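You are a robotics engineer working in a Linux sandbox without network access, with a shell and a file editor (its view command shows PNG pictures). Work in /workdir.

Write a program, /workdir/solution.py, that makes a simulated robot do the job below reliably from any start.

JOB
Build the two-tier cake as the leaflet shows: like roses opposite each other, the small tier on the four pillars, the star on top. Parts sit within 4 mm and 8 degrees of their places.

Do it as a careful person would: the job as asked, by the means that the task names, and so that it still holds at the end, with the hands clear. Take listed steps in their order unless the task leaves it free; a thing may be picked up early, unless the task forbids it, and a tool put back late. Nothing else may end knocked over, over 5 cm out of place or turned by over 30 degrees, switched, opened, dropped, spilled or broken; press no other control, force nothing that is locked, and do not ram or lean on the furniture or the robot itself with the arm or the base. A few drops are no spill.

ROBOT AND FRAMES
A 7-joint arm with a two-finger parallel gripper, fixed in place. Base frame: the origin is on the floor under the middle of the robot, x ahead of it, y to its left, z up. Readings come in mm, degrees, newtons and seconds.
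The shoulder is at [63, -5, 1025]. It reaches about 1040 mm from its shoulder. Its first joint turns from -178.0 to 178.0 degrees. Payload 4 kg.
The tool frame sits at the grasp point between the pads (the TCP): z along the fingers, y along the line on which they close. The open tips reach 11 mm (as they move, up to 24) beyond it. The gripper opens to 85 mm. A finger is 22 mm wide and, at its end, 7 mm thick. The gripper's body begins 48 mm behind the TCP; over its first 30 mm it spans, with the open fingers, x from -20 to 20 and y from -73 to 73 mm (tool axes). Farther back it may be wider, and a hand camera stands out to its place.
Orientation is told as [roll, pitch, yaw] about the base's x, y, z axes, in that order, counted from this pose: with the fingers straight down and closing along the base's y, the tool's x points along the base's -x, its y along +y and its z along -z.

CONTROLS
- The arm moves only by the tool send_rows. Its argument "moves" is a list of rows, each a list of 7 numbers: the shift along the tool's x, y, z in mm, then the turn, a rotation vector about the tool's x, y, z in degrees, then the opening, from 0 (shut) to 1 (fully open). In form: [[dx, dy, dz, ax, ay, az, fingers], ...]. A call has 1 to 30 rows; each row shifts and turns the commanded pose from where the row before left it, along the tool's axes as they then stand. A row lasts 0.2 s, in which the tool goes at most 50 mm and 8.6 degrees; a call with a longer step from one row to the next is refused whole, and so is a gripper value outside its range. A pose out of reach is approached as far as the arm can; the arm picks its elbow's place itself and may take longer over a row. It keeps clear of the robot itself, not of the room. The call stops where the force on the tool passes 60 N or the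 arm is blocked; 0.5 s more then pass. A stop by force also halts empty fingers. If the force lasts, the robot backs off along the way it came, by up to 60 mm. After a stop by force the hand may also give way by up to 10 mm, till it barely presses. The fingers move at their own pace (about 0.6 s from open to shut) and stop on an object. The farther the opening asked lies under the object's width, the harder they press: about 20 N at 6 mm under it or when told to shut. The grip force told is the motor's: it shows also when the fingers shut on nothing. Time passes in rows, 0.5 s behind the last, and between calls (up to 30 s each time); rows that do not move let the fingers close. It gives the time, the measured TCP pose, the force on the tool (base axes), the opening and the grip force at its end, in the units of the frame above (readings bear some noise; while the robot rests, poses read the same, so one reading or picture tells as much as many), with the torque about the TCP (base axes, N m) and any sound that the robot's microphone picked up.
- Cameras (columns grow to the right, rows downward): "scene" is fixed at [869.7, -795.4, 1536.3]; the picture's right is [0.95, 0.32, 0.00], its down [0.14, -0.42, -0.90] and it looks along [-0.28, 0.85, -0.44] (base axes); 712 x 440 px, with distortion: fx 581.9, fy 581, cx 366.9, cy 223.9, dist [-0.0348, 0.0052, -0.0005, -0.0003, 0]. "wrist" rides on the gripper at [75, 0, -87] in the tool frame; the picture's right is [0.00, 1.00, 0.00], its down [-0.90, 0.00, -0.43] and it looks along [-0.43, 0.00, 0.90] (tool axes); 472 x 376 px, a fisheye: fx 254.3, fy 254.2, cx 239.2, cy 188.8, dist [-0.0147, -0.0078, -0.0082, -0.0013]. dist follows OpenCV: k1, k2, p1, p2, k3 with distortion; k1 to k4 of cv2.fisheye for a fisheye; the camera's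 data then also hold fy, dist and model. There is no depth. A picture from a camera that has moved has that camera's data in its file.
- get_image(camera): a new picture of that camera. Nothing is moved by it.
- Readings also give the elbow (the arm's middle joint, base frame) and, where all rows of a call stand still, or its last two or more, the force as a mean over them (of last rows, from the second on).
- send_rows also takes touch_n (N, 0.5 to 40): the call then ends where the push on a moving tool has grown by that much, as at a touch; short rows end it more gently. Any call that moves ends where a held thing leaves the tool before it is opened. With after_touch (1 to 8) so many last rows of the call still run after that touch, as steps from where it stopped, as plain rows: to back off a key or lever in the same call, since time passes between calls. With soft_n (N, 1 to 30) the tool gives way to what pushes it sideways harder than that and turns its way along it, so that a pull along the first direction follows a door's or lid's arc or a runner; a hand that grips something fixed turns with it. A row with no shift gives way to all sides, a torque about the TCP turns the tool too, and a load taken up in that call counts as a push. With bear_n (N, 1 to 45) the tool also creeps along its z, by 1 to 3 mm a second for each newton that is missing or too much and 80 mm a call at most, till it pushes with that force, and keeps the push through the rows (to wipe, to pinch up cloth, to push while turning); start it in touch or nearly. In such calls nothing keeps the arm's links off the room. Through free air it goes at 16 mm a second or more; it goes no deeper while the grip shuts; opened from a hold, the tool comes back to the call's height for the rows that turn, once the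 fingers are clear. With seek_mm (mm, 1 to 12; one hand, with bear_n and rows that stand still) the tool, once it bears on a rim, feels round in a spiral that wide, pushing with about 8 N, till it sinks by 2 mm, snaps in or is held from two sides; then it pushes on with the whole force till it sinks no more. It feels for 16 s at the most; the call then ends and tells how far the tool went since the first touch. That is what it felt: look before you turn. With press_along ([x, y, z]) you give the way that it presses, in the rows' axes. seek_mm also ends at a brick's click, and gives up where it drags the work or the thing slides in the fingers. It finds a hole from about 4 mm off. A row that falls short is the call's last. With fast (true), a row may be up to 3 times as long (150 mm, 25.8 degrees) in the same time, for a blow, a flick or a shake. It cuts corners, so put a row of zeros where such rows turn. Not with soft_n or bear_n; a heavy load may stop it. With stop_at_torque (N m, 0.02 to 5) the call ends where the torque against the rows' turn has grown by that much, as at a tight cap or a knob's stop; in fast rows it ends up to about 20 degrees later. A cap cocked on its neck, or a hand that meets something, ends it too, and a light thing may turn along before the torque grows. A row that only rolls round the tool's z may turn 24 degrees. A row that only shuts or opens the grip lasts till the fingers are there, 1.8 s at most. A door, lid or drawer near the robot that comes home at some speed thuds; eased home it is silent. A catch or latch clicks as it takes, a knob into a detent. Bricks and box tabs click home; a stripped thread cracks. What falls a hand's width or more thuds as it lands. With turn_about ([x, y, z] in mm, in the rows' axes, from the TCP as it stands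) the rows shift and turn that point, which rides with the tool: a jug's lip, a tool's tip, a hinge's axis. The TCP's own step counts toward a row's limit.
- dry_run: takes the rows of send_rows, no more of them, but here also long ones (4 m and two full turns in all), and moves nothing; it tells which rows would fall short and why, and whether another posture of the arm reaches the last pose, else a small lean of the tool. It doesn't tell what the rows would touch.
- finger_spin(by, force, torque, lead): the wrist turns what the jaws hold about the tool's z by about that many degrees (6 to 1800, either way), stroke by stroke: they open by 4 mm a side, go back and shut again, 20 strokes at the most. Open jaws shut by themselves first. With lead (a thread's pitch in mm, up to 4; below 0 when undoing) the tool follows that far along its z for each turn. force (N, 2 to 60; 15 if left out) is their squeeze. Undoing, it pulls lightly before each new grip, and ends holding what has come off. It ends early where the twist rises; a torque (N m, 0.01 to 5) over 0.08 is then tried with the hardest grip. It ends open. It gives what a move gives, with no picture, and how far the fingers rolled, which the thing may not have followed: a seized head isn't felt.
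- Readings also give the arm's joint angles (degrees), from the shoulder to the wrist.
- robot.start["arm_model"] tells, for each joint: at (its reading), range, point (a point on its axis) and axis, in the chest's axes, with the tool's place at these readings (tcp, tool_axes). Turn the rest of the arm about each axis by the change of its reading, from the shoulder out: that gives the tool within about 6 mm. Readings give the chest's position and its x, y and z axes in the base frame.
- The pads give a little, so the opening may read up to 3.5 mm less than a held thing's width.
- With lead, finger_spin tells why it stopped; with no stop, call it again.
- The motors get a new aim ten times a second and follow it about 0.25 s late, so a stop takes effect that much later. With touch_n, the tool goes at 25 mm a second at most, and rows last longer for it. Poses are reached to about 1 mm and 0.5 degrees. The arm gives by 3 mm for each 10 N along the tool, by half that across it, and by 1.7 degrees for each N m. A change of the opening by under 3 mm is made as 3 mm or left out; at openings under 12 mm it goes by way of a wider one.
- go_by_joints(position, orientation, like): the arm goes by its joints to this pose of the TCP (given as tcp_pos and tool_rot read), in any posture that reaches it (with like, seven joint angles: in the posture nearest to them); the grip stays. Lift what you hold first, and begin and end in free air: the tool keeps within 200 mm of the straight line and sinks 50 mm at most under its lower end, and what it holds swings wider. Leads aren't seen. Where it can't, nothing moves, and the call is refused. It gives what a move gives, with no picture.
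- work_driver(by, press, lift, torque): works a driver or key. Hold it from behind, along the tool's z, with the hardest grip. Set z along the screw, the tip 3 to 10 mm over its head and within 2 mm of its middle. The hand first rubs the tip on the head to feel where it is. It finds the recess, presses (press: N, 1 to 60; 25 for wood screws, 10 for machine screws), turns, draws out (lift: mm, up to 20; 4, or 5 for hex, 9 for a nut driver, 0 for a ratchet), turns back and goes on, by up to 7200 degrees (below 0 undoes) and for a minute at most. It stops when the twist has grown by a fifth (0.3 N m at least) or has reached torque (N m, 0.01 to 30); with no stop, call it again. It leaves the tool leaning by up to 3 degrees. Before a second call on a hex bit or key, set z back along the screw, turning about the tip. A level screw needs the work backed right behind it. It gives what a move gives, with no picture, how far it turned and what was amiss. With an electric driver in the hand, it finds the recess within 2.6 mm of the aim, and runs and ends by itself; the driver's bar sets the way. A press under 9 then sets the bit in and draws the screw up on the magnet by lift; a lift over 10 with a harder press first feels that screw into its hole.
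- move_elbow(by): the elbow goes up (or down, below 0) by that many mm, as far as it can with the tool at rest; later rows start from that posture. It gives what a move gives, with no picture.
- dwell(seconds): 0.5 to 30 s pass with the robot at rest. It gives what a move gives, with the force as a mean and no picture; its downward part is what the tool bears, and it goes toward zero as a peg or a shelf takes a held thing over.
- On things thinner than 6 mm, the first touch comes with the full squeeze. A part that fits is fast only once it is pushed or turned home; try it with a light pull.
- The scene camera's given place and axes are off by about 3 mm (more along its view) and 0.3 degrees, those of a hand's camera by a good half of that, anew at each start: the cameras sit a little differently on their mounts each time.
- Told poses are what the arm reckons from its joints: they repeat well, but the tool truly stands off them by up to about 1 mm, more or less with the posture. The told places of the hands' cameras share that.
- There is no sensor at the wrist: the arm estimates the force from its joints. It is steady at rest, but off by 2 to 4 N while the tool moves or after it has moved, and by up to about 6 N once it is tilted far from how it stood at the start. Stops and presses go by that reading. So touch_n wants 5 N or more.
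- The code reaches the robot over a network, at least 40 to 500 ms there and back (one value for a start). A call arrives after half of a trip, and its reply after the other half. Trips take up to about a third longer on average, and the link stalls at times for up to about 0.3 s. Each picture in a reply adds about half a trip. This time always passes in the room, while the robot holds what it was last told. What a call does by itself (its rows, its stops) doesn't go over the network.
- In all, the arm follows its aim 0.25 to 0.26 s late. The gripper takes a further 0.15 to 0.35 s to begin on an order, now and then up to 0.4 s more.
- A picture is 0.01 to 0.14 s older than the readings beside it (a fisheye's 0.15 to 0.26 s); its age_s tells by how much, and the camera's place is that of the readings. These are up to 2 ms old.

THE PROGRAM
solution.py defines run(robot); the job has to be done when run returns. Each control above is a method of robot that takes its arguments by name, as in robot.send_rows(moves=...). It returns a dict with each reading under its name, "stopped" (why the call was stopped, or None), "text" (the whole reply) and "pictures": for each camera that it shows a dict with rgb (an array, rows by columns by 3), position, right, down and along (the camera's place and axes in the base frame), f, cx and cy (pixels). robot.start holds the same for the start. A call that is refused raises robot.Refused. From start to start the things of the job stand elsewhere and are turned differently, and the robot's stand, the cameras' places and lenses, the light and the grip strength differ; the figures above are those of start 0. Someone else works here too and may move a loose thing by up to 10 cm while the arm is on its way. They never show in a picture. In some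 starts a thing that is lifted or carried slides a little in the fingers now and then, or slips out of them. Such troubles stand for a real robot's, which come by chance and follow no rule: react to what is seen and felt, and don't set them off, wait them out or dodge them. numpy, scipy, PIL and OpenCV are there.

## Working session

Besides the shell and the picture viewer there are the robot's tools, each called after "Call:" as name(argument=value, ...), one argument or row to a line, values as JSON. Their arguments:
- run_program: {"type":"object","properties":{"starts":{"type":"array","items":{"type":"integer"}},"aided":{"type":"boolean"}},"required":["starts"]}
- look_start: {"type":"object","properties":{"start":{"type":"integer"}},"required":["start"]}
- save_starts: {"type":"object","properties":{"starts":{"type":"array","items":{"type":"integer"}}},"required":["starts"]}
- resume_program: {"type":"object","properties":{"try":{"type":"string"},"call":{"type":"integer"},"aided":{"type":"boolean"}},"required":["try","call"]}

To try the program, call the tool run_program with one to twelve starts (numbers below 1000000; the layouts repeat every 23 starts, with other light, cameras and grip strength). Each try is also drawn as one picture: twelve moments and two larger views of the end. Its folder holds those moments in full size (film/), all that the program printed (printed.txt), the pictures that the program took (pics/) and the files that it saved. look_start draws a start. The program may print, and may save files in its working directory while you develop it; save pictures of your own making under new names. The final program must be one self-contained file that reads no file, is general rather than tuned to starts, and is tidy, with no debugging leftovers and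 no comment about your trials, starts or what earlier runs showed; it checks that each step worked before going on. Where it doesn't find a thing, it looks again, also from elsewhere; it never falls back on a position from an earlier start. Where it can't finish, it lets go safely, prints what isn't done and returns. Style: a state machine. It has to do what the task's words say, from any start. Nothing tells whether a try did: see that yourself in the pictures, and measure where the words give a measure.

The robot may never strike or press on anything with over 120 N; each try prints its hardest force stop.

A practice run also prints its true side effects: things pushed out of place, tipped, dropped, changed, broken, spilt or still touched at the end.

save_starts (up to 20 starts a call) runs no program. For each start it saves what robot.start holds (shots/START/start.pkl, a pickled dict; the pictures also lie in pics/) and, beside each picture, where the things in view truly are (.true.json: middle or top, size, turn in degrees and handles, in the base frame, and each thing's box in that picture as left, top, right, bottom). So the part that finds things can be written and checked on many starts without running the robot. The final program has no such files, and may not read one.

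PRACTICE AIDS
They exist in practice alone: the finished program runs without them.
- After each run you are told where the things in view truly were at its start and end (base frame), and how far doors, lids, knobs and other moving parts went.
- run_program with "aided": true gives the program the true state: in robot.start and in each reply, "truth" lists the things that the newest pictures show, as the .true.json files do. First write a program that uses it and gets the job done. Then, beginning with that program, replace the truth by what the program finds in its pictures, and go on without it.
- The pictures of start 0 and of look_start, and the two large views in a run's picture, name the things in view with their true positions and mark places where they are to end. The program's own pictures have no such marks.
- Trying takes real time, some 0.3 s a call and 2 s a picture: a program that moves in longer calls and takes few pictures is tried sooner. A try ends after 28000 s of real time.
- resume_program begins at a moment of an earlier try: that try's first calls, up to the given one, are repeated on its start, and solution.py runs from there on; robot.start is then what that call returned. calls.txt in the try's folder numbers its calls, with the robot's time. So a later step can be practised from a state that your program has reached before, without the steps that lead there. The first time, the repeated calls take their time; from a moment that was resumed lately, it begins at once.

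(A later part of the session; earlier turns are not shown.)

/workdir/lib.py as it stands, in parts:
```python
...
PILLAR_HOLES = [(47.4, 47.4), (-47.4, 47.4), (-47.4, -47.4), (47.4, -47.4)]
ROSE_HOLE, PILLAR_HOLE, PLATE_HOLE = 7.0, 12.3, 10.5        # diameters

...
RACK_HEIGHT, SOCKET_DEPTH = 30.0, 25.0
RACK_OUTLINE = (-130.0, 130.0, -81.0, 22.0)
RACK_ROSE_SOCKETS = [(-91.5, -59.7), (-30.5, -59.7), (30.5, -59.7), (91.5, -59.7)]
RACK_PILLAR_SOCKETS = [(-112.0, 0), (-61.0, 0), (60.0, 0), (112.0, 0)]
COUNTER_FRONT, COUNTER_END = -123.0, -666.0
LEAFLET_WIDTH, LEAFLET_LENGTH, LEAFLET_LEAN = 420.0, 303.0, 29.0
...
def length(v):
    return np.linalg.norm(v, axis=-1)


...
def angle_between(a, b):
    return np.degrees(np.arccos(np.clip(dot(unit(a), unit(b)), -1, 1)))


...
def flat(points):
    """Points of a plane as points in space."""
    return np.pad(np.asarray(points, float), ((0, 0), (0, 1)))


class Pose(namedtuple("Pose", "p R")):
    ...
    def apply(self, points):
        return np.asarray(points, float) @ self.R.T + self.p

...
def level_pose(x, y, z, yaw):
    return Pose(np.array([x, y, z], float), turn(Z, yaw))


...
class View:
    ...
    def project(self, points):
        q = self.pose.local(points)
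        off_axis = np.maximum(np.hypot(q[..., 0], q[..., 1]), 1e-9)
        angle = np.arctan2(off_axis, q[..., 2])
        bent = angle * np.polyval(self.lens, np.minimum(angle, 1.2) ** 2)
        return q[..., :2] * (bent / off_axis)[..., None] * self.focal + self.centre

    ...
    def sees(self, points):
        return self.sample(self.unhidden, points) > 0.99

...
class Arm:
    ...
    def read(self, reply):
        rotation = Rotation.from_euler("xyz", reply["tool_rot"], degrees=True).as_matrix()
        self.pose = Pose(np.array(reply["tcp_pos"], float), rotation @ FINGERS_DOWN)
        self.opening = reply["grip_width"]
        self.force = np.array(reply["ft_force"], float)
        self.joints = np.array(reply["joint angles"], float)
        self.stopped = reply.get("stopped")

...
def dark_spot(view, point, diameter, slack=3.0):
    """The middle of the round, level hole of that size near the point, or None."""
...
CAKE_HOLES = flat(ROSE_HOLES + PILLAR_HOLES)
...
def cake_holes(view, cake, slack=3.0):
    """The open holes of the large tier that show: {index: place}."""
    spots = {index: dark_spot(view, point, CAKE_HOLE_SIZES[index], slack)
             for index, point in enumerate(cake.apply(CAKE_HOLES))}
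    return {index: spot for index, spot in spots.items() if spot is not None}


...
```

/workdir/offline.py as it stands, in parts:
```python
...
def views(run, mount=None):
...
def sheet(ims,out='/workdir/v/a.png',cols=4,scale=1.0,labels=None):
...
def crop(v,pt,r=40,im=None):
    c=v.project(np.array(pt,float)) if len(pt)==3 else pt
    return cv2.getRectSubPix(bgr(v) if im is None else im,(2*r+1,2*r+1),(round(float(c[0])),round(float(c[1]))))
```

```bash
cd /workdir; cat > t2.py <<'E'
from offline import *
from scipy.sparse import lil_matrix
np.set_printoptions(precision=2)
def tr(V,name):
    for v in V:
        for t in v.truth or []:
            if name in t['name']: return t
runs=[]
for run in sorted(glob.glob('runs/00[67]_*')):
    m=np.zeros(6); V=views(run,m); T=tr(V,'large'); S=tr(V,'star')['centre']; s=tr(V,'small')['centre']
    cake=level_pose(*T['centre'][:2],932,T['yaw']); B=level_pose(*S[:2],880,-45); obs=[]
    for k,v in enumerate(V):
        for i,p in cake_holes(v,cake,5).items():
            if angle_between(v.eye-p,Z)<50: obs.append((k,0,i,v.project(p)))
        for i,p in enumerate(B.apply(flat(RACK_ROSE_SOCKETS))):
            q=dark_spot(v,p,7,4)
            if q is not None and angle_between(v.eye-p,Z)<50: obs.append((k,1,i,v.project(q)))
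        q=dark_spot(v,np.array([*s[:2],947.]),7.5,5)
        if q is not None: obs.append((k,2,0,v.project(q)))
    runs.append((m,V,cake,B,s,obs))
# shared: r_rose, r_pillar, cake z, rack z, rack pitch, tier z
def res(x,detail=False):
    g=x[:6]; out=[]; o=6
    H=np.r_[CAKE_HOLES[:4]/79.2*g[0],CAKE_HOLES[4:]/47.4*g[1]]
    for m,V,cake,B,s,obs in runs:
        y=x[o:o+14]; o+=14; m[:]=y[:6]
        P=[level_pose(y[6],y[7],g[2],y[8]).apply(H),level_pose(y[9],y[10],g[3],y[11]).apply(flat([(g[4]*(i-1.5),-59.7) for i in range(4)])),np.array([[y[12],y[13],g[5]]])]
        for k in sorted(set(ob[0] for ob in obs)):
            O=[ob for ob in obs if ob[0]==k]
            out.append((V[k].project(np.array([P[a][i] for _,a,i,_ in O]))-np.array([ob[3] for ob in O])).ravel())
        out.append(y[:3]/1.8*.4); out.append(y[3:6]/.2*.4)
    return np.concatenate(out)
x0=np.r_[[79.2,47.4,932,880,61,947],*[np.r_[np.zeros(6),c.p[:2],c.yaw,B.p[:2],-45,s[:2]] for m,V,c,B,s,obs in runs]]
f=least_squares(res,x0,loss='soft_l1',f_scale=.7,max_nfev=12,x_scale='jac')
print(f.x[:6],np.sqrt(np.mean(f.fun**2)),np.median(abs(f.fun)))
print((f.x-x0)[6:].reshape(-1,14))
E
time python3 t2.py
```

```text
[ 78.    46.69 931.57 879.69  60.05 946.54] 0.25805738840641607 0.11500533062395846
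[[ 1.46  0.72 -0.28 -0.17  0.05  0.01 -0.09 -0.51  0.47  0.29  0.71 -0.   -0.01 -0.27]
 [ 0.16  0.45 -4.25 -0.09 -0.02  0.24 -0.18 -0.92 -0.15 -0.21  1.23  0.11  0.28 -0.08]
 [ 1.27 -0.99 -1.85 -0.02  0.1  -0.08  0.19  1.13 -0.07  0.26  1.92 -0.11  0.06  0.49]
 [-1.07 -1.12  2.94  0.04 -0.02 -0.04  0.09  0.7  -0.23  0.58  2.74  0.07  0.21  0.38]
 [-0.36 -0.44 -0.21 -0.09 -0.02  0.21 -0.38 -0.25 -0.11 -0.28  1.25  0.01  0.06 -0.13]
 [ 0.35  0.65 -0.22 -0.13 -0.03 -0.04 -0.49 -0.58  0.07 -0.68  0.45 -0.02  0.07 -0.42]
 [ 1.04  0.76 -2.25  0.03  0.22 -0.08 -0.62  0.65 -0.25 -0.21  1.96 -0.28 -0.7   0.26]
 [ 0.52 -0.69 -1.49  0.08  0.06 -0.1   0.17 -0.01  0.05 -0.13  1.75 -0.06  0.47 -0.08]
 [ 0.43  0.16 -1.89  0.01 -0.07  0.06 -0.63  0.25 -0.41 -0.77  1.85  0.   -0.44  0.99]]
real	0m13.457s
user	0m12.259s
sys	0m0.636s
```

```bash
cd /workdir; python3 - <<'E'
import re
s=open('src/a_head.py').read()
s=s.replace("79.2","78.0").replace("47.4","46.7")
s=s.replace("[(-91.5, -59.7), (-30.5, -59.7), (30.5, -59.7), (91.5, -59.7)]","[(-90.0, -60.0), (-30.0, -60.0), (30.0, -60.0), (90.0, -60.0)]").replace("(-61.0, 0), (60.0, 0)","(-60.0, 0), (60.0, 0)").replace("(-130.0, 130.0, -81.0, 22.0)","(-130.0, 130.0, -82.0, 21.0)").replace("-123.0, -666.0","-124.0, -665.0").replace("7.0, 12.3, 10.5","6.9, 12.1, 10.3")
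open('src/a_head.py','w').write(s)
E
cat src/[a-w]_*.py > lib.py; python3 -c "
from offline import *
ims=[];lab=[]
for run in sorted(glob.glob('runs/00[67]_*')):
    V=views(run); R=[v for v in V if v.tag=='rose']
    roses=[]
    for v in V:
        for t in v.truth or []:
            if 'rose' in t['name'] and not any(length(np.subtract(t['centre'],r['centre']))<5 for r in roses): roses.append(t)
    for t in roses:
        c=np.array(t['centre'])
        S=sorted([v for v in V if v.sees(c[None])[0]],key=lambda v:length(v.eye-c))
        for v in (S[0],S[2],V[3]): ims.append(crop(v,c,30)); lab.append('%s t%d'%(run[-2:],t['tilt']))
sheet(ims,cols=12,scale=2.2,labels=lab)
"
```

```text
(no output)
```

View /workdir/v/a.png

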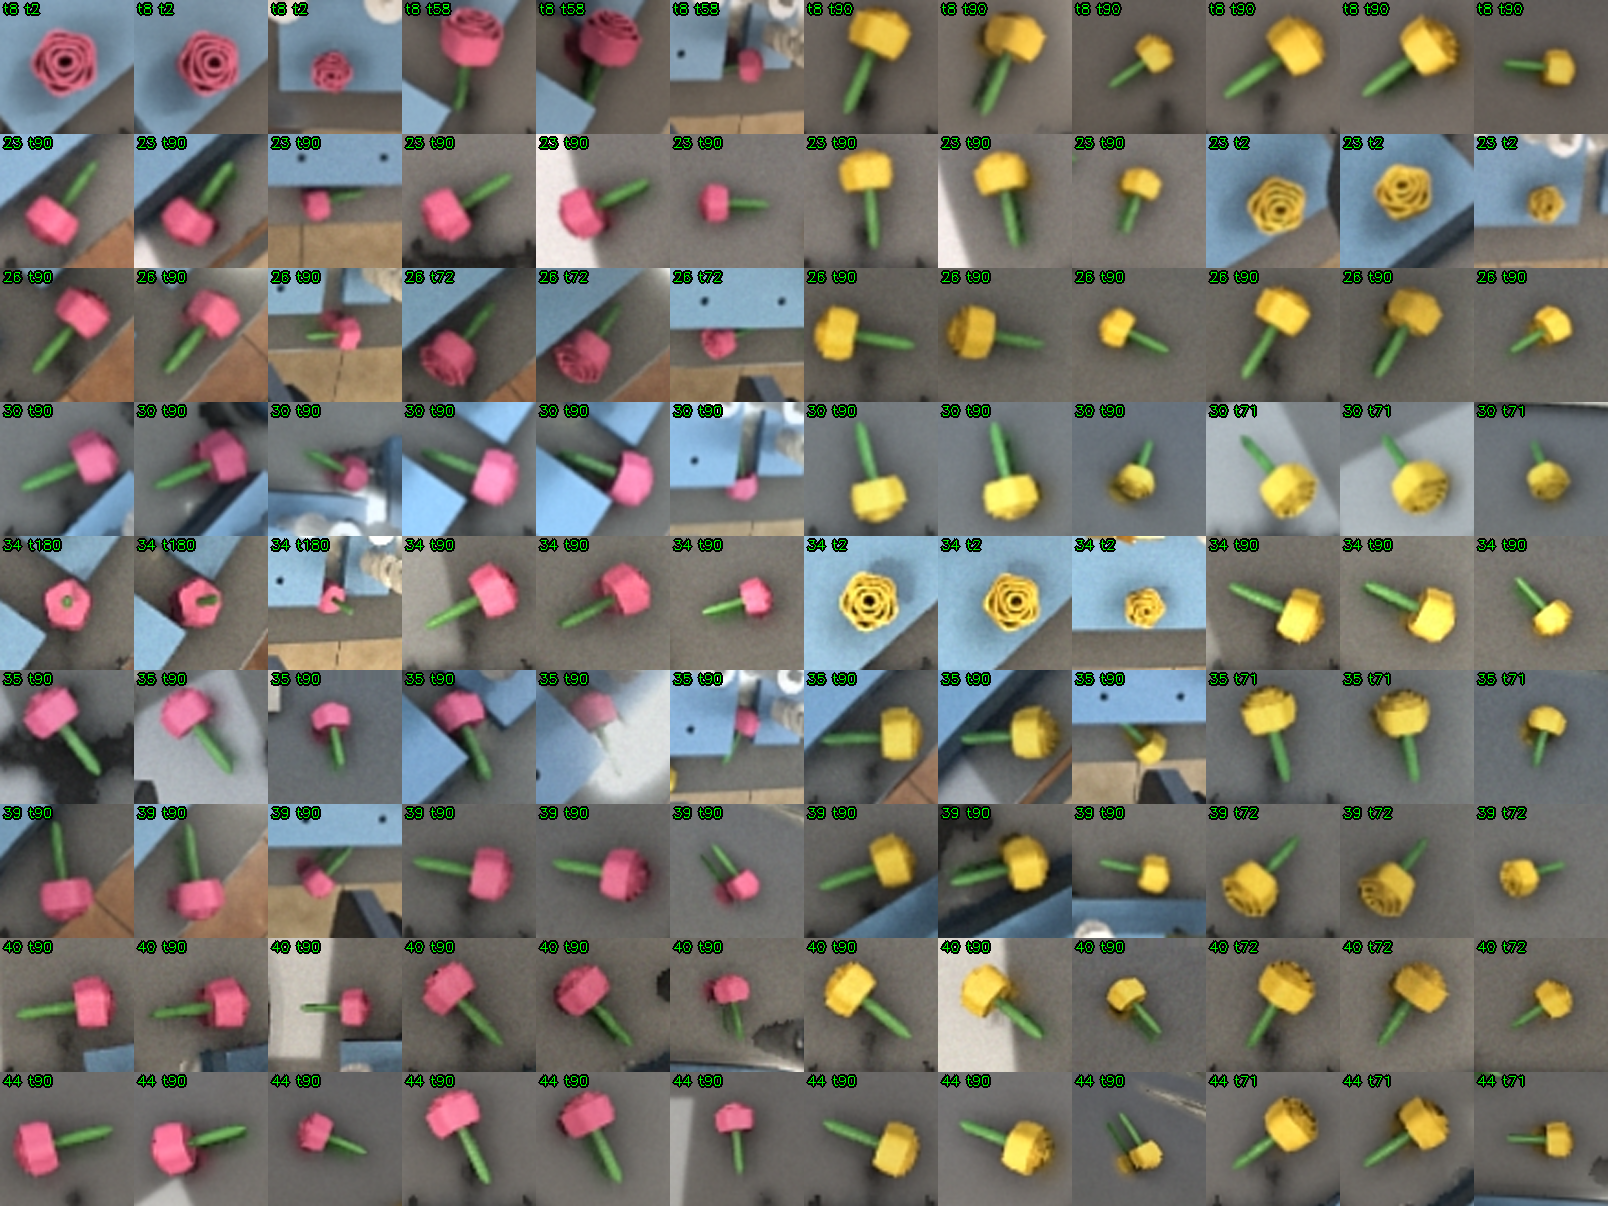

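```bash
cd /workdir && ls -la . src dev && cat src/a_head.py src/b_cam.py
```

```text
.:
total 136
drwxr-xr-x 10 agent agent  4096 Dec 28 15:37 .
drwxr-xr-x 22 root  root   4096 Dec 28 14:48 ..
drwxr-xr-x  2 agent agent  4096 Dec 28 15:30 __pycache__
-rw-r--r--  1 agent agent  2704 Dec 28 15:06 camlib.py
drwxr-xr-x  2 agent agent  4096 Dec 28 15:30 dev
-rw-r--r--  1 agent agent  2331 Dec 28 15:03 explib.py
-rw-r--r--  1 agent agent   913 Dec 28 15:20 kin0.py
-rw-r--r--  1 agent agent 31567 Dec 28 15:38 lib.py
-rwxr-xr-x  1 agent agent   193 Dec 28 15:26 mk.sh
-rw-r--r--  1 agent agent   666 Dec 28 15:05 mont.py
-rw-r--r--  1 agent agent  1723 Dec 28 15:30 offline.py
drwxr-xr-x  2 agent agent  4096 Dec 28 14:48 pics
drwxr-xr-x 14 agent agent  4096 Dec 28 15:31 runs
drwxr-xr-x 25 agent agent  4096 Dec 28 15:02 shots
-rw-r--r--  1 agent agent 25763 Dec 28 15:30 solution.py
drwxr-xr-x  2 agent agent  4096 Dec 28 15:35 src
drwxr-xr-x  3 agent agent  4096 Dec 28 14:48 start0
-rw-r--r--  1 agent agent  1259 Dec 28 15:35 t1.py
-rw-r--r--  1 agent agent  1955 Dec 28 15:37 t2.py
-rw-r--r--  1 agent agent   433 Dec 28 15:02 tools_view.py
drwxr-xr-x  2 agent agent  4096 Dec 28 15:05 v

dev:
total 16
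drwxr-xr-x  2 agent agent 4096 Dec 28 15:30 .
drwxr-xr-x 10 agent agent 4096 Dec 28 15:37 ..
-rw-r--r--  1 agent agent 2197 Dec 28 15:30 hooks.py
-rw-r--r--  1 agent agent 1922 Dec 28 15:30 survey.py

src:
total 48
drwxr-xr-x  2 agent agent 4096 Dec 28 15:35 .
drwxr-xr-x 10 agent agent 4096 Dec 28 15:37 ..
-rw-r--r--  1 agent agent 5386 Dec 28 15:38 a_head.py
-rw-r--r--  1 agent agent 3840 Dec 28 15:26 b_cam.py
-rw-r--r--  1 agent agent 7863 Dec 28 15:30 c_model.py
-rw-r--r--  1 agent agent 4555 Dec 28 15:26 d_arm.py
-rw-r--r--  1 agent agent 9923 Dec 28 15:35 e_see.py
"""Builds the two-tier cake of the leaflet: roses, pillars, small tier, star.

Lengths are in mm, angles in degrees, places in the robot's base frame unless noted.
"""
import itertools
from collections import namedtuple

import cv2
import numpy as np
from scipy import ndimage
from scipy.optimize import least_squares
from scipy.spatial.transform import Rotation

# --------------------------------------------------------------------------------------
# Dimensions of the kit and of the hand
# --------------------------------------------------------------------------------------
COUNTER_HEIGHT = 850.0          # nominal; measured anew from the large tier
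CAKE_HEIGHT, CAKE_RADIUS, BOARD_RADIUS = 82.0, 101.0, 125.0
ROSE_HOLES = [(78.0, 0), (0, 78.0), (-78.0, 0), (0, -78.0)]
PILLAR_HOLES = [(46.7, 46.7), (-46.7, 46.7), (-46.7, -46.7), (46.7, -46.7)]
ROSE_HOLE, PILLAR_HOLE, PLATE_HOLE = 6.9, 12.1, 10.3        # diameters

# The bench frame has its origin on the counter under the star's socket in the rack,
# x along the rack, away from the cakes, and y towards the wall.
RACK_HEIGHT, SOCKET_DEPTH = 30.0, 25.0
RACK_OUTLINE = (-130.0, 130.0, -82.0, 21.0)
RACK_ROSE_SOCKETS = [(-90.0, -60.0), (-30.0, -60.0), (30.0, -60.0), (90.0, -60.0)]
RACK_PILLAR_SOCKETS = [(-112.0, 0), (-60.0, 0), (60.0, 0), (112.0, 0)]
COUNTER_FRONT, COUNTER_END = -124.0, -665.0
LEAFLET_WIDTH, LEAFLET_LENGTH, LEAFLET_LEAN = 420.0, 303.0, 29.0

# A part's own origin is the point by which it is gripped; its axis runs to its tip.
ROSE_TIP, ROSE_BASE, ROSE_TOP, ROSE_RADIUS = 40.0, 14.0, -9.0, 13.0
PILLAR_TIP, PILLAR_BASE, PILLAR_CAP, PILLAR_TOP, PILLAR_RADIUS = 106.0, 36.0, -12.0, -24.0, 11.0
STAR_TIP, STAR_RADIUS, STAR_THICKNESS = 72.0, 26.0, 6.0
PLATE_RADIUS, PLATE_THICKNESS, STAND_HEIGHT, STAND_RADIUS = 82.0, 4.0, 45.0, 36.0
TIER_RADIUS, TIER_HEIGHT = 50.0, 52.0

FULL_OPENING = 85.0
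POLE, POLE_RADIUS = np.array([-61.0, 174.0]), 30.0          # the mast on the robot's stand

X, Y, Z = np.eye(3)
FINGERS_DOWN = np.diag([-1.0, 1.0, -1.0])


class Trouble(Exception):
    """A step did not work; the state machine decides how to go on."""


# --------------------------------------------------------------------------------------
# Geometry
# --------------------------------------------------------------------------------------
def unit(v):
    v = np.asarray(v, float)
    return v / np.maximum(np.linalg.norm(v, axis=-1, keepdims=True), 1e-9)


def length(v):
    return np.linalg.norm(v, axis=-1)


def dot(a, b):
    return np.sum(a * b, axis=-1)


def sin(angle):
    return np.sin(np.radians(angle))


def cos(angle):
    return np.cos(np.radians(angle))


def angle_between(a, b):
    return np.degrees(np.arccos(np.clip(dot(unit(a), unit(b)), -1, 1)))


def heading(angle):
    """The level direction at that angle from the base's x."""
    return np.stack([cos(angle), sin(angle), np.zeros_like(angle, float)], -1)


def bearing(v):
    return np.degrees(np.arctan2(v[..., 1], v[..., 0]))


def wrap(angle, period=360.0):
    return (angle + period / 2) % period - period / 2


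def turn(axis, angle):
    return Rotation.from_rotvec(unit(axis) * np.asarray(angle, float)[..., None],
                                degrees=True).as_matrix()


def axes(z, x):
    """The rotation with that z axis whose x axis is nearest to x."""
    z = unit(z)
    x = unit(x - z * dot(x, z)[..., None])
    z = np.broadcast_to(z, x.shape)
    return np.stack([x, np.cross(z, x), z], -1)


def ring(radius, count=24):
    return radius * heading(np.arange(count) * 360.0 / count)


def flat(points):
    """Points of a plane as points in space."""
    return np.pad(np.asarray(points, float), ((0, 0), (0, 1)))


class Pose(namedtuple("Pose", "p R")):
    """A place and a rotation."""

    def apply(self, points):
        return np.asarray(points, float) @ self.R.T + self.p

    def local(self, points):
        return (np.asarray(points, float) - self.p) @ self.R

    def times(self, other):
        return Pose(self.apply(other.p), self.R @ other.R)

    def inverse(self):
        return Pose(-self.p @ self.R, self.R.T)

    def shifted(self, by):
        return Pose(self.p + by, self.R)

    def turned(self, axis, angle, about):
        rotation = turn(axis, angle)
        return Pose(about + rotation @ (self.p - about), rotation @ self.R)

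    def gap(self, other):
        """Distance and angle to another pose."""
        angle = Rotation.from_matrix(self.R.T @ other.R).magnitude()
        return length(other.p - self.p), np.degrees(angle)

    @property
    def yaw(self):
        return bearing(self.R[:, 0])

    @property
    def axis(self):
        return self.R[:, 2]


def level_pose(x, y, z, yaw):
    return Pose(np.array([x, y, z], float), turn(Z, yaw))


def stacked(poses):
    return np.array([pose.p for pose in poses]), np.array([pose.R for pose in poses])


def line(start, goal, step=8.0, swing=4.0):
    """Poses along the straight way from start (left out) to goal."""
    distance, angle = start.gap(goal)
    count = int(max(1, np.ceil(distance / step), np.ceil(angle / swing)))
    shares = np.arange(1, count + 1)[:, None] / count
    whole = Rotation.from_matrix(start.R.T @ goal.R).as_rotvec()
    rotations = start.R @ Rotation.from_rotvec(shares * whole).as_matrix()
    return [Pose(p, R) for p, R in zip(start.p + shares * (goal.p - start.p), rotations)]


# --------------------------------------------------------------------------------------
# The wrist camera
# --------------------------------------------------------------------------------------
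class View:
    """A fisheye picture. mount is the shared, calibrated error of the camera's seat."""

    def __init__(self, picture, tool, opening, mount):
        self.rgb = np.asarray(picture["rgb"], np.float32)
        self.tool, self.opening, self.mount = tool, opening, mount
        left, _, right = np.linalg.svd(
            np.column_stack([picture["right"], picture["down"], picture["along"]]))
        self.told = Pose(np.array(picture["position"], float), left @ right)
        self.focal = np.array([picture["f"], picture["fy"]], float)
        self.centre = np.array([picture["cx"], picture["cy"]], float)
        self.lens = np.r_[np.asarray(picture["dist"], float)[::-1], 1.0]

    @property
    def pose(self):
        error = Rotation.from_rotvec(self.mount[3:], degrees=True).as_matrix()
        return self.told.times(Pose(self.mount[:3], error))

    @property
    def eye(self):
        return self.told.apply(self.mount[:3])

    def project(self, points):
        q = self.pose.local(points)
        off_axis = np.maximum(np.hypot(q[..., 0], q[..., 1]), 1e-9)
        angle = np.arctan2(off_axis, q[..., 2])
        bent = angle * np.polyval(self.lens, np.minimum(angle, 1.2) ** 2)
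        return q[..., :2] * (bent / off_axis)[..., None] * self.focal + self.centre

    def ray(self, pixels):
        offset = (np.asarray(pixels, float) - self.centre) / self.focal
        bent = angle = np.maximum(length(offset), 1e-9)
        for _ in range(10):
            angle = bent / np.polyval(self.lens, np.minimum(angle, 1.2) ** 2)
        return np.concatenate([offset * (np.sin(angle) / bent)[..., None],
                               np.cos(angle)[..., None]], -1) @ self.pose.R.T

    def on_plane(self, pixels, point, normal=Z):
        rays = self.ray(pixels)
        return self.eye + rays * (dot(point - self.eye, normal) / dot(rays, normal))[..., None]

    def sample(self, image, points):
        """The image's values where these points show."""
        pixels = self.project(points).astype(np.float32)
        rows = np.resize(pixels, (-(-pixels.size // 2048), 1024, 2))
        values = cv2.remap(image, rows, None, cv2.INTER_LINEAR)
        values = values.reshape((-1,) + image.shape[2:])[:pixels.size // 2]
        return values.reshape(pixels.shape[:-1] + image.shape[2:])

    @property
    def unhidden(self):
        """1 where the picture shows the room, 0 on the hand and beyond the lens's rim."""
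        if not hasattr(self, "_unhidden"):
            mask = np.zeros(self.rgb.shape[:2], np.float32)
            cv2.circle(mask, tuple(int(c) for c in self.centre), int(0.99 * self.focal[0]), 1.0, -1)
            mask[:2] = mask[-2:] = mask[:, :2] = mask[:, -2:] = 0
            for corners in finger_solids(self.opening):
                pixels = self.project(self.tool.apply(corners)).round().astype(np.int32)
                cv2.fillConvexPoly(mask, cv2.convexHull(pixels), 0.0)
            self._unhidden = cv2.erode(mask, np.ones((3, 3), np.uint8))
        return self._unhidden

    def sees(self, points):
        return self.sample(self.unhidden, points) > 0.99

    def scale(self, point):
        """Pixels for each mm at that point."""
        return self.focal[0] / length(point - self.eye)


def intersect(eyes, rays):
    """The point nearest to all rays, and its largest distance from one."""
    eyes, rays = np.asarray(eyes), np.asarray(rays)
    across = np.eye(3) - rays[:, :, None] * rays[:, None, :]
    point = np.linalg.lstsq(across.sum(0), np.einsum("nij,nj->i", across, eyes), rcond=None)[0]
    return point, length(np.einsum("nij,nj->ni", across, point - eyes)).max()
```

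```bash
cd /workdir && cat src/c_model.py src/d_arm.py
```

```text
# --------------------------------------------------------------------------------------
# Shapes of the hand and of the obstacles
# --------------------------------------------------------------------------------------
def finger_sections(opening):
    """The links of the finger at +y: (half width along x, outline in y and z)."""
    pad = opening / 2
    tip = np.sqrt(57.0 ** 2 - (pad - 5.5) ** 2) - 32.0
    elbow = (np.interp(opening, [0, 40, 85], [63, 68, 73]),
             np.interp(opening, [0, 40, 85], [-59, -75, -90]))
    return [
        (11.0, [(pad, tip), (pad + 7, tip), (pad + 7, tip - 38), (pad, tip - 38)]),
        (8.5, [(pad + 7, tip - 7), (pad + 13.5, tip - 7), (pad + 13.5, tip - 38),
               (pad + 7, tip - 38)]),
        (15.0, [(pad + 2, tip - 38), (pad + 14, tip - 37), (pad + 32, tip - 45),
                (pad + 33, tip - 56), (pad + 2, tip - 56)]),
        (19.5, [(pad + 2, tip - 56), (pad + 35, tip - 55), (elbow[0], elbow[1] + 4),
                (elbow[0] - 2, elbow[1] - 8), (30, -95), (8, -85)]),
    ]


def finger_solids(opening):
    """The corners of the convex pieces of both fingers and the palm, in the tool frame."""
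    solids = [np.array(list(itertools.product((-12, 12), (-30, 30), (-48, -90))), float)]
    for (half, outline), side in itertools.product(finger_sections(opening), (-1, 1)):
        solids.append(np.array([(x, side * y, z) for x in (-half, half) for y, z in outline]))
    return solids


def hand_spheres(opening):
    """Rows of x, y, z and radius that cover the hand, its cameras and the last link."""
    spheres = []
    for (half, outline), side in itertools.product(finger_sections(opening), (-1, 1)):
        for a, b in zip(outline, outline[1:] + outline[:1]):
            count = int(np.ceil(length(np.subtract(b, a)) / (9 if half < 12 else 14)))
            spheres += [(x, side * y, z, 0) for y, z in np.linspace(a, b, count, endpoint=False)
                        for x in (-half, 0, half)]
    spheres += [(0, y, -68, 21) for y in (-20, 0, 20)]
    spheres += [(0, 0, z, 39) for z in range(-105, -170, -16)]
    spheres += [(0, 0, z, 47) for z in range(-190, -330, -24)]
    spheres += [(x, y, z, 1) for x in (-56, -43, -30) for y in (-17, 0, 17)
                for z in (-80, -93, -106, -120)]
    spheres += [(80, y, -100, 21) for y in (-8, 8)] + [(52, 0, -118, 14)]
    spheres += [(x, y, -150, 20) for x in (45, 62) for y in (-30, -10, 10, 30)]
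    return np.array(spheres, float)


class Box:
    def __init__(self, frame, xs, ys, zs):
        spans = np.array([xs, ys, zs], float)
        self.frame = Pose(frame.apply(spans.mean(1)), frame.R)
        self.half = np.abs(spans[:, 1] - spans[:, 0]) / 2

    def distance(self, points):
        beyond = np.abs(self.frame.local(points)) - self.half
        return length(np.maximum(beyond, 0)) + np.minimum(beyond.max(-1), 0)


class Cylinder:
    def __init__(self, point, axis, radius, start, end):
        self.middle = point + axis * (start + end) / 2
        self.axis, self.radius, self.half = axis, radius, abs(end - start) / 2

    def distance(self, points):
        offset = points - self.middle
        along = offset @ self.axis
        out = np.sqrt(np.maximum(dot(offset, offset) - along ** 2, 0)) - self.radius
        up = np.abs(along) - self.half
        return np.hypot(np.maximum(out, 0), np.maximum(up, 0)) + np.minimum(np.maximum(out, up), 0)


def clearance(solids, places, rotations, spheres):
    """For each tool pose, the least gap between the spheres and the solids."""
    points = spheres[:, :3] @ np.swapaxes(rotations, 1, 2) + places[:, None]
    reach = (length(spheres[:, :3]) + spheres[:, 3]).max()
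    least = np.full(len(places), 100.0)
    for solid in solids:
        near = (solid.distance(places) < reach + least) & (least > -5)
        if near.any():
            gaps = (solid.distance(points[near]) - spheres[:, 3]).min(1)
            least[near] = np.minimum(least[near], gaps)
    return least


# --------------------------------------------------------------------------------------
# The arm's reach
# --------------------------------------------------------------------------------------
class Kinematics:
    """The arm as ball joint, hinge and ball joint, with the elbow near its top."""

    SWIVELS = np.array([-45.0, -30.0, -15.0, 0.0, 15.0, 30.0, 45.0])
    FLANGE = np.diag([-1.0, -1.0, 1.0])

    def __init__(self, start):
        model = start["arm_model"]
        points = np.array(model["point"], float) + start["chest position"]
        self.shoulder = np.array([points[0, 0], points[0, 1], points[1, 2]])
        self.upper, self.fore = length(points[3] - points[1]), length(points[5] - points[3])
        self.hand = length(np.add(model["tcp"], start["chest position"]) - points[5])
        self.limit = np.array(model["range"], float)[:, 1]

    def solve(self, places, rotations):
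        """Joint angles for each pose, and their strain: about 0 at ease, inf out of reach."""
        wrist = (places - self.hand * rotations[:, :, 2])[:, None]
        span = length(wrist - self.shoulder)[..., None]
        along = (wrist - self.shoulder) / span
        up = unit(Z - along * along[..., 2:])
        near = np.clip((self.upper ** 2 + span ** 2 - self.fore ** 2) / (2 * self.upper * span),
                       -1, 1)
        swivel = self.SWIVELS[None, :, None]
        upper = near * along + np.sqrt(1 - near ** 2) * (
            cos(swivel) * up + sin(swivel) * np.cross(along, up))
        elbow = self.shoulder + self.upper * upper
        fore = unit(wrist - elbow)
        hinge = unit(np.cross(upper, fore))
        frame = np.stack([np.cross(hinge, fore), hinge, fore], -1)
        m = np.swapaxes(frame, -1, -2) @ (rotations @ self.FLANGE)[:, None]

        forward = np.sign(dot(np.cross(Z, upper), hinge) + 1e-9)
        q1 = bearing(upper * forward[..., None])
        side = heading(q1 + 90)
        joints = np.stack([
            q1, angle_between(upper, Z) * forward,
            -np.degrees(np.arctan2(dot(np.cross(side, hinge), upper), dot(side, hinge))),
            angle_between(upper, fore), -bearing(m[..., :2, 2]),
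            np.degrees(np.arccos(np.clip(m[..., 2, 2], -1, 1))),
            -np.degrees(np.arctan2(m[..., 2, 1], -m[..., 2, 0]))], -1)

        shares = np.linspace(0, 1, 5)[:, None, None, None]
        links = np.concatenate([self.shoulder + shares * (elbow - self.shoulder),
                                elbow + shares * (wrist - elbow),
                                np.broadcast_to(wrist + shares * (places[:, None] - wrist),
                                                (5,) + elbow.shape)])
        from_pole = length(links[..., :2] - POLE).min(0) - POLE_RADIUS - 65
        from_base = length(links[10:, ..., :2] - self.shoulder[:2]).min(0) - 150
        room = np.stack([self.limit[3] - 3 - joints[..., 3], joints[..., 3] - 14,
                         self.limit[4] - 10 - np.abs(joints[..., 4]),
                         self.limit[5] - 4 - joints[..., 5], joints[..., 5] - 12,
                         self.limit[6] - 7 - np.abs(joints[..., 6]),
                         from_pole / 3, from_base / 3], -1)
        strain = np.exp(-np.maximum(room, 0) / 8).sum(-1) + (self.SWIVELS / 45) ** 2
        strain[room.min(-1) < 0] = np.inf
        best, rows = strain.argmin(1), np.arange(len(places))
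        return joints[rows, best], strain[rows, best]

    def strain(self, poses):
        return self.solve(*stacked(poses))[1]

    def rotations(self, joints):
        """The tool's rotations at these joint angles."""
        result = np.eye(3)
        for axis, angles in zip((Z, Y, -Z, Y, -Z, Y, -Z), joints.T):
            result = result @ turn(axis, angles)
        return result @ self.FLANGE

    def outward(self, point):
        return unit((point - self.shoulder) * [1, 1, 0])


# --------------------------------------------------------------------------------------
# Moving the arm
# --------------------------------------------------------------------------------------
class Arm:
    """The robot in absolute poses: pose is the measured one, aim the commanded one."""

    def __init__(self, robot):
        self.robot = robot
        self.kinematics = Kinematics(robot.start)
        self.mount = np.zeros(6)
        self.read(robot.start)
        self.aim = self.pose
        self.asked = min(self.opening, FULL_OPENING)
        self.camera = self.pose.inverse().times(
            View(robot.start["pictures"]["wrist"], self.pose, self.opening, self.mount).told)

    def read(self, reply):
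        rotation = Rotation.from_euler("xyz", reply["tool_rot"], degrees=True).as_matrix()
        self.pose = Pose(np.array(reply["tcp_pos"], float), rotation @ FINGERS_DOWN)
        self.opening = reply["grip_width"]
        self.force = np.array(reply["ft_force"], float)
        self.joints = np.array(reply["joint angles"], float)
        self.stopped = reply.get("stopped")

    def rows(self, path):
        result = []
        for before, after in zip([self.aim] + path, path):
            step = before.inverse().times(after)
            swing = Rotation.from_matrix(step.R).as_rotvec(degrees=True)
            result.append([float(v) for v in (*step.p, *swing, self.asked / FULL_OPENING)])
        return result

    def follow(self, path, **guard):
        """Goes through the poses, a row each. False if the arm was stopped or fell short."""
        path = path + path[-1:]
        for first in range(0, len(path), 30):
            piece = path[first:first + 30]
            self.read(self.robot.send_rows(moves=self.rows(piece), **guard))
            self.aim = piece[-1]
            distance, angle = self.pose.gap(self.aim)
            if self.stopped or distance > 6 or angle > 3:
                self.aim = self.pose
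                return False
        return True

    def straight(self, goal, step=20.0, swing=6.0, **guard):
        return self.follow(line(self.aim, goal, step, swing), **guard)

    def glide(self, path, step=45.0, swing=8.0):
        """Follows a finely sampled path with a soft start and end."""
        gaps = np.array([a.gap(b) for a, b in zip([self.aim] + path, path)])
        effort = np.r_[0, np.cumsum(np.maximum(gaps[:, 0] / step, gaps[:, 1] / swing) + 1e-6)]
        count = int(np.ceil(effort[-1])) + 3
        speeds = np.minimum(np.minimum(np.arange(1, count + 1), np.arange(count, 0, -1)) / 3, 1)
        poses, result = [self.aim] + path, []
        for mark in np.interp(np.cumsum(speeds) / speeds.sum() * effort[-1], effort,
                              np.arange(len(poses))):
            index = min(int(mark), len(path) - 1)
            step_between = poses[index].inverse().times(poses[index + 1])
            share = mark - index
            swing_between = Rotation.from_matrix(step_between.R).as_rotvec()
            result.append(poses[index].times(Pose(
                share * step_between.p, Rotation.from_rotvec(share * swing_between).as_matrix())))
        return self.follow(result)

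    def reaches(self, path):
        """Asks the robot whether it can follow the path from its present posture."""
        picks = np.unique(np.linspace(0, len(path) - 1, min(len(path), 28)).round().astype(int))
        reply = self.robot.dry_run(moves=self.rows([path[i] for i in picks]))
        return "fall short" not in reply["text"]

    def jump(self, goal, like):
        """Changes the posture; for free air only."""
        orientation = Rotation.from_matrix(goal.R @ FINGERS_DOWN).as_euler("xyz", degrees=True)
        try:
            self.read(self.robot.go_by_joints(position=goal.p.tolist(), like=list(like),
                                              orientation=orientation.tolist()))
        except self.robot.Refused:
            return False
        arrived = not self.stopped and self.pose.gap(goal)[0] < 6
        self.aim = goal if arrived else self.pose
        return arrived

    def grip(self, opening):
        self.asked = float(np.clip(opening, 0, FULL_OPENING))
        self.read(self.robot.send_rows(moves=self.rows([self.aim])))

    def rest(self):
        self.read(self.robot.dwell(seconds=0.5))

    def look(self):
        picture = self.robot.get_image(camera="wrist")["pictures"]["wrist"]
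        view = View(picture, self.pose, self.opening, self.mount)
        view.tool = view.told.times(self.camera.inverse())
        return view
```

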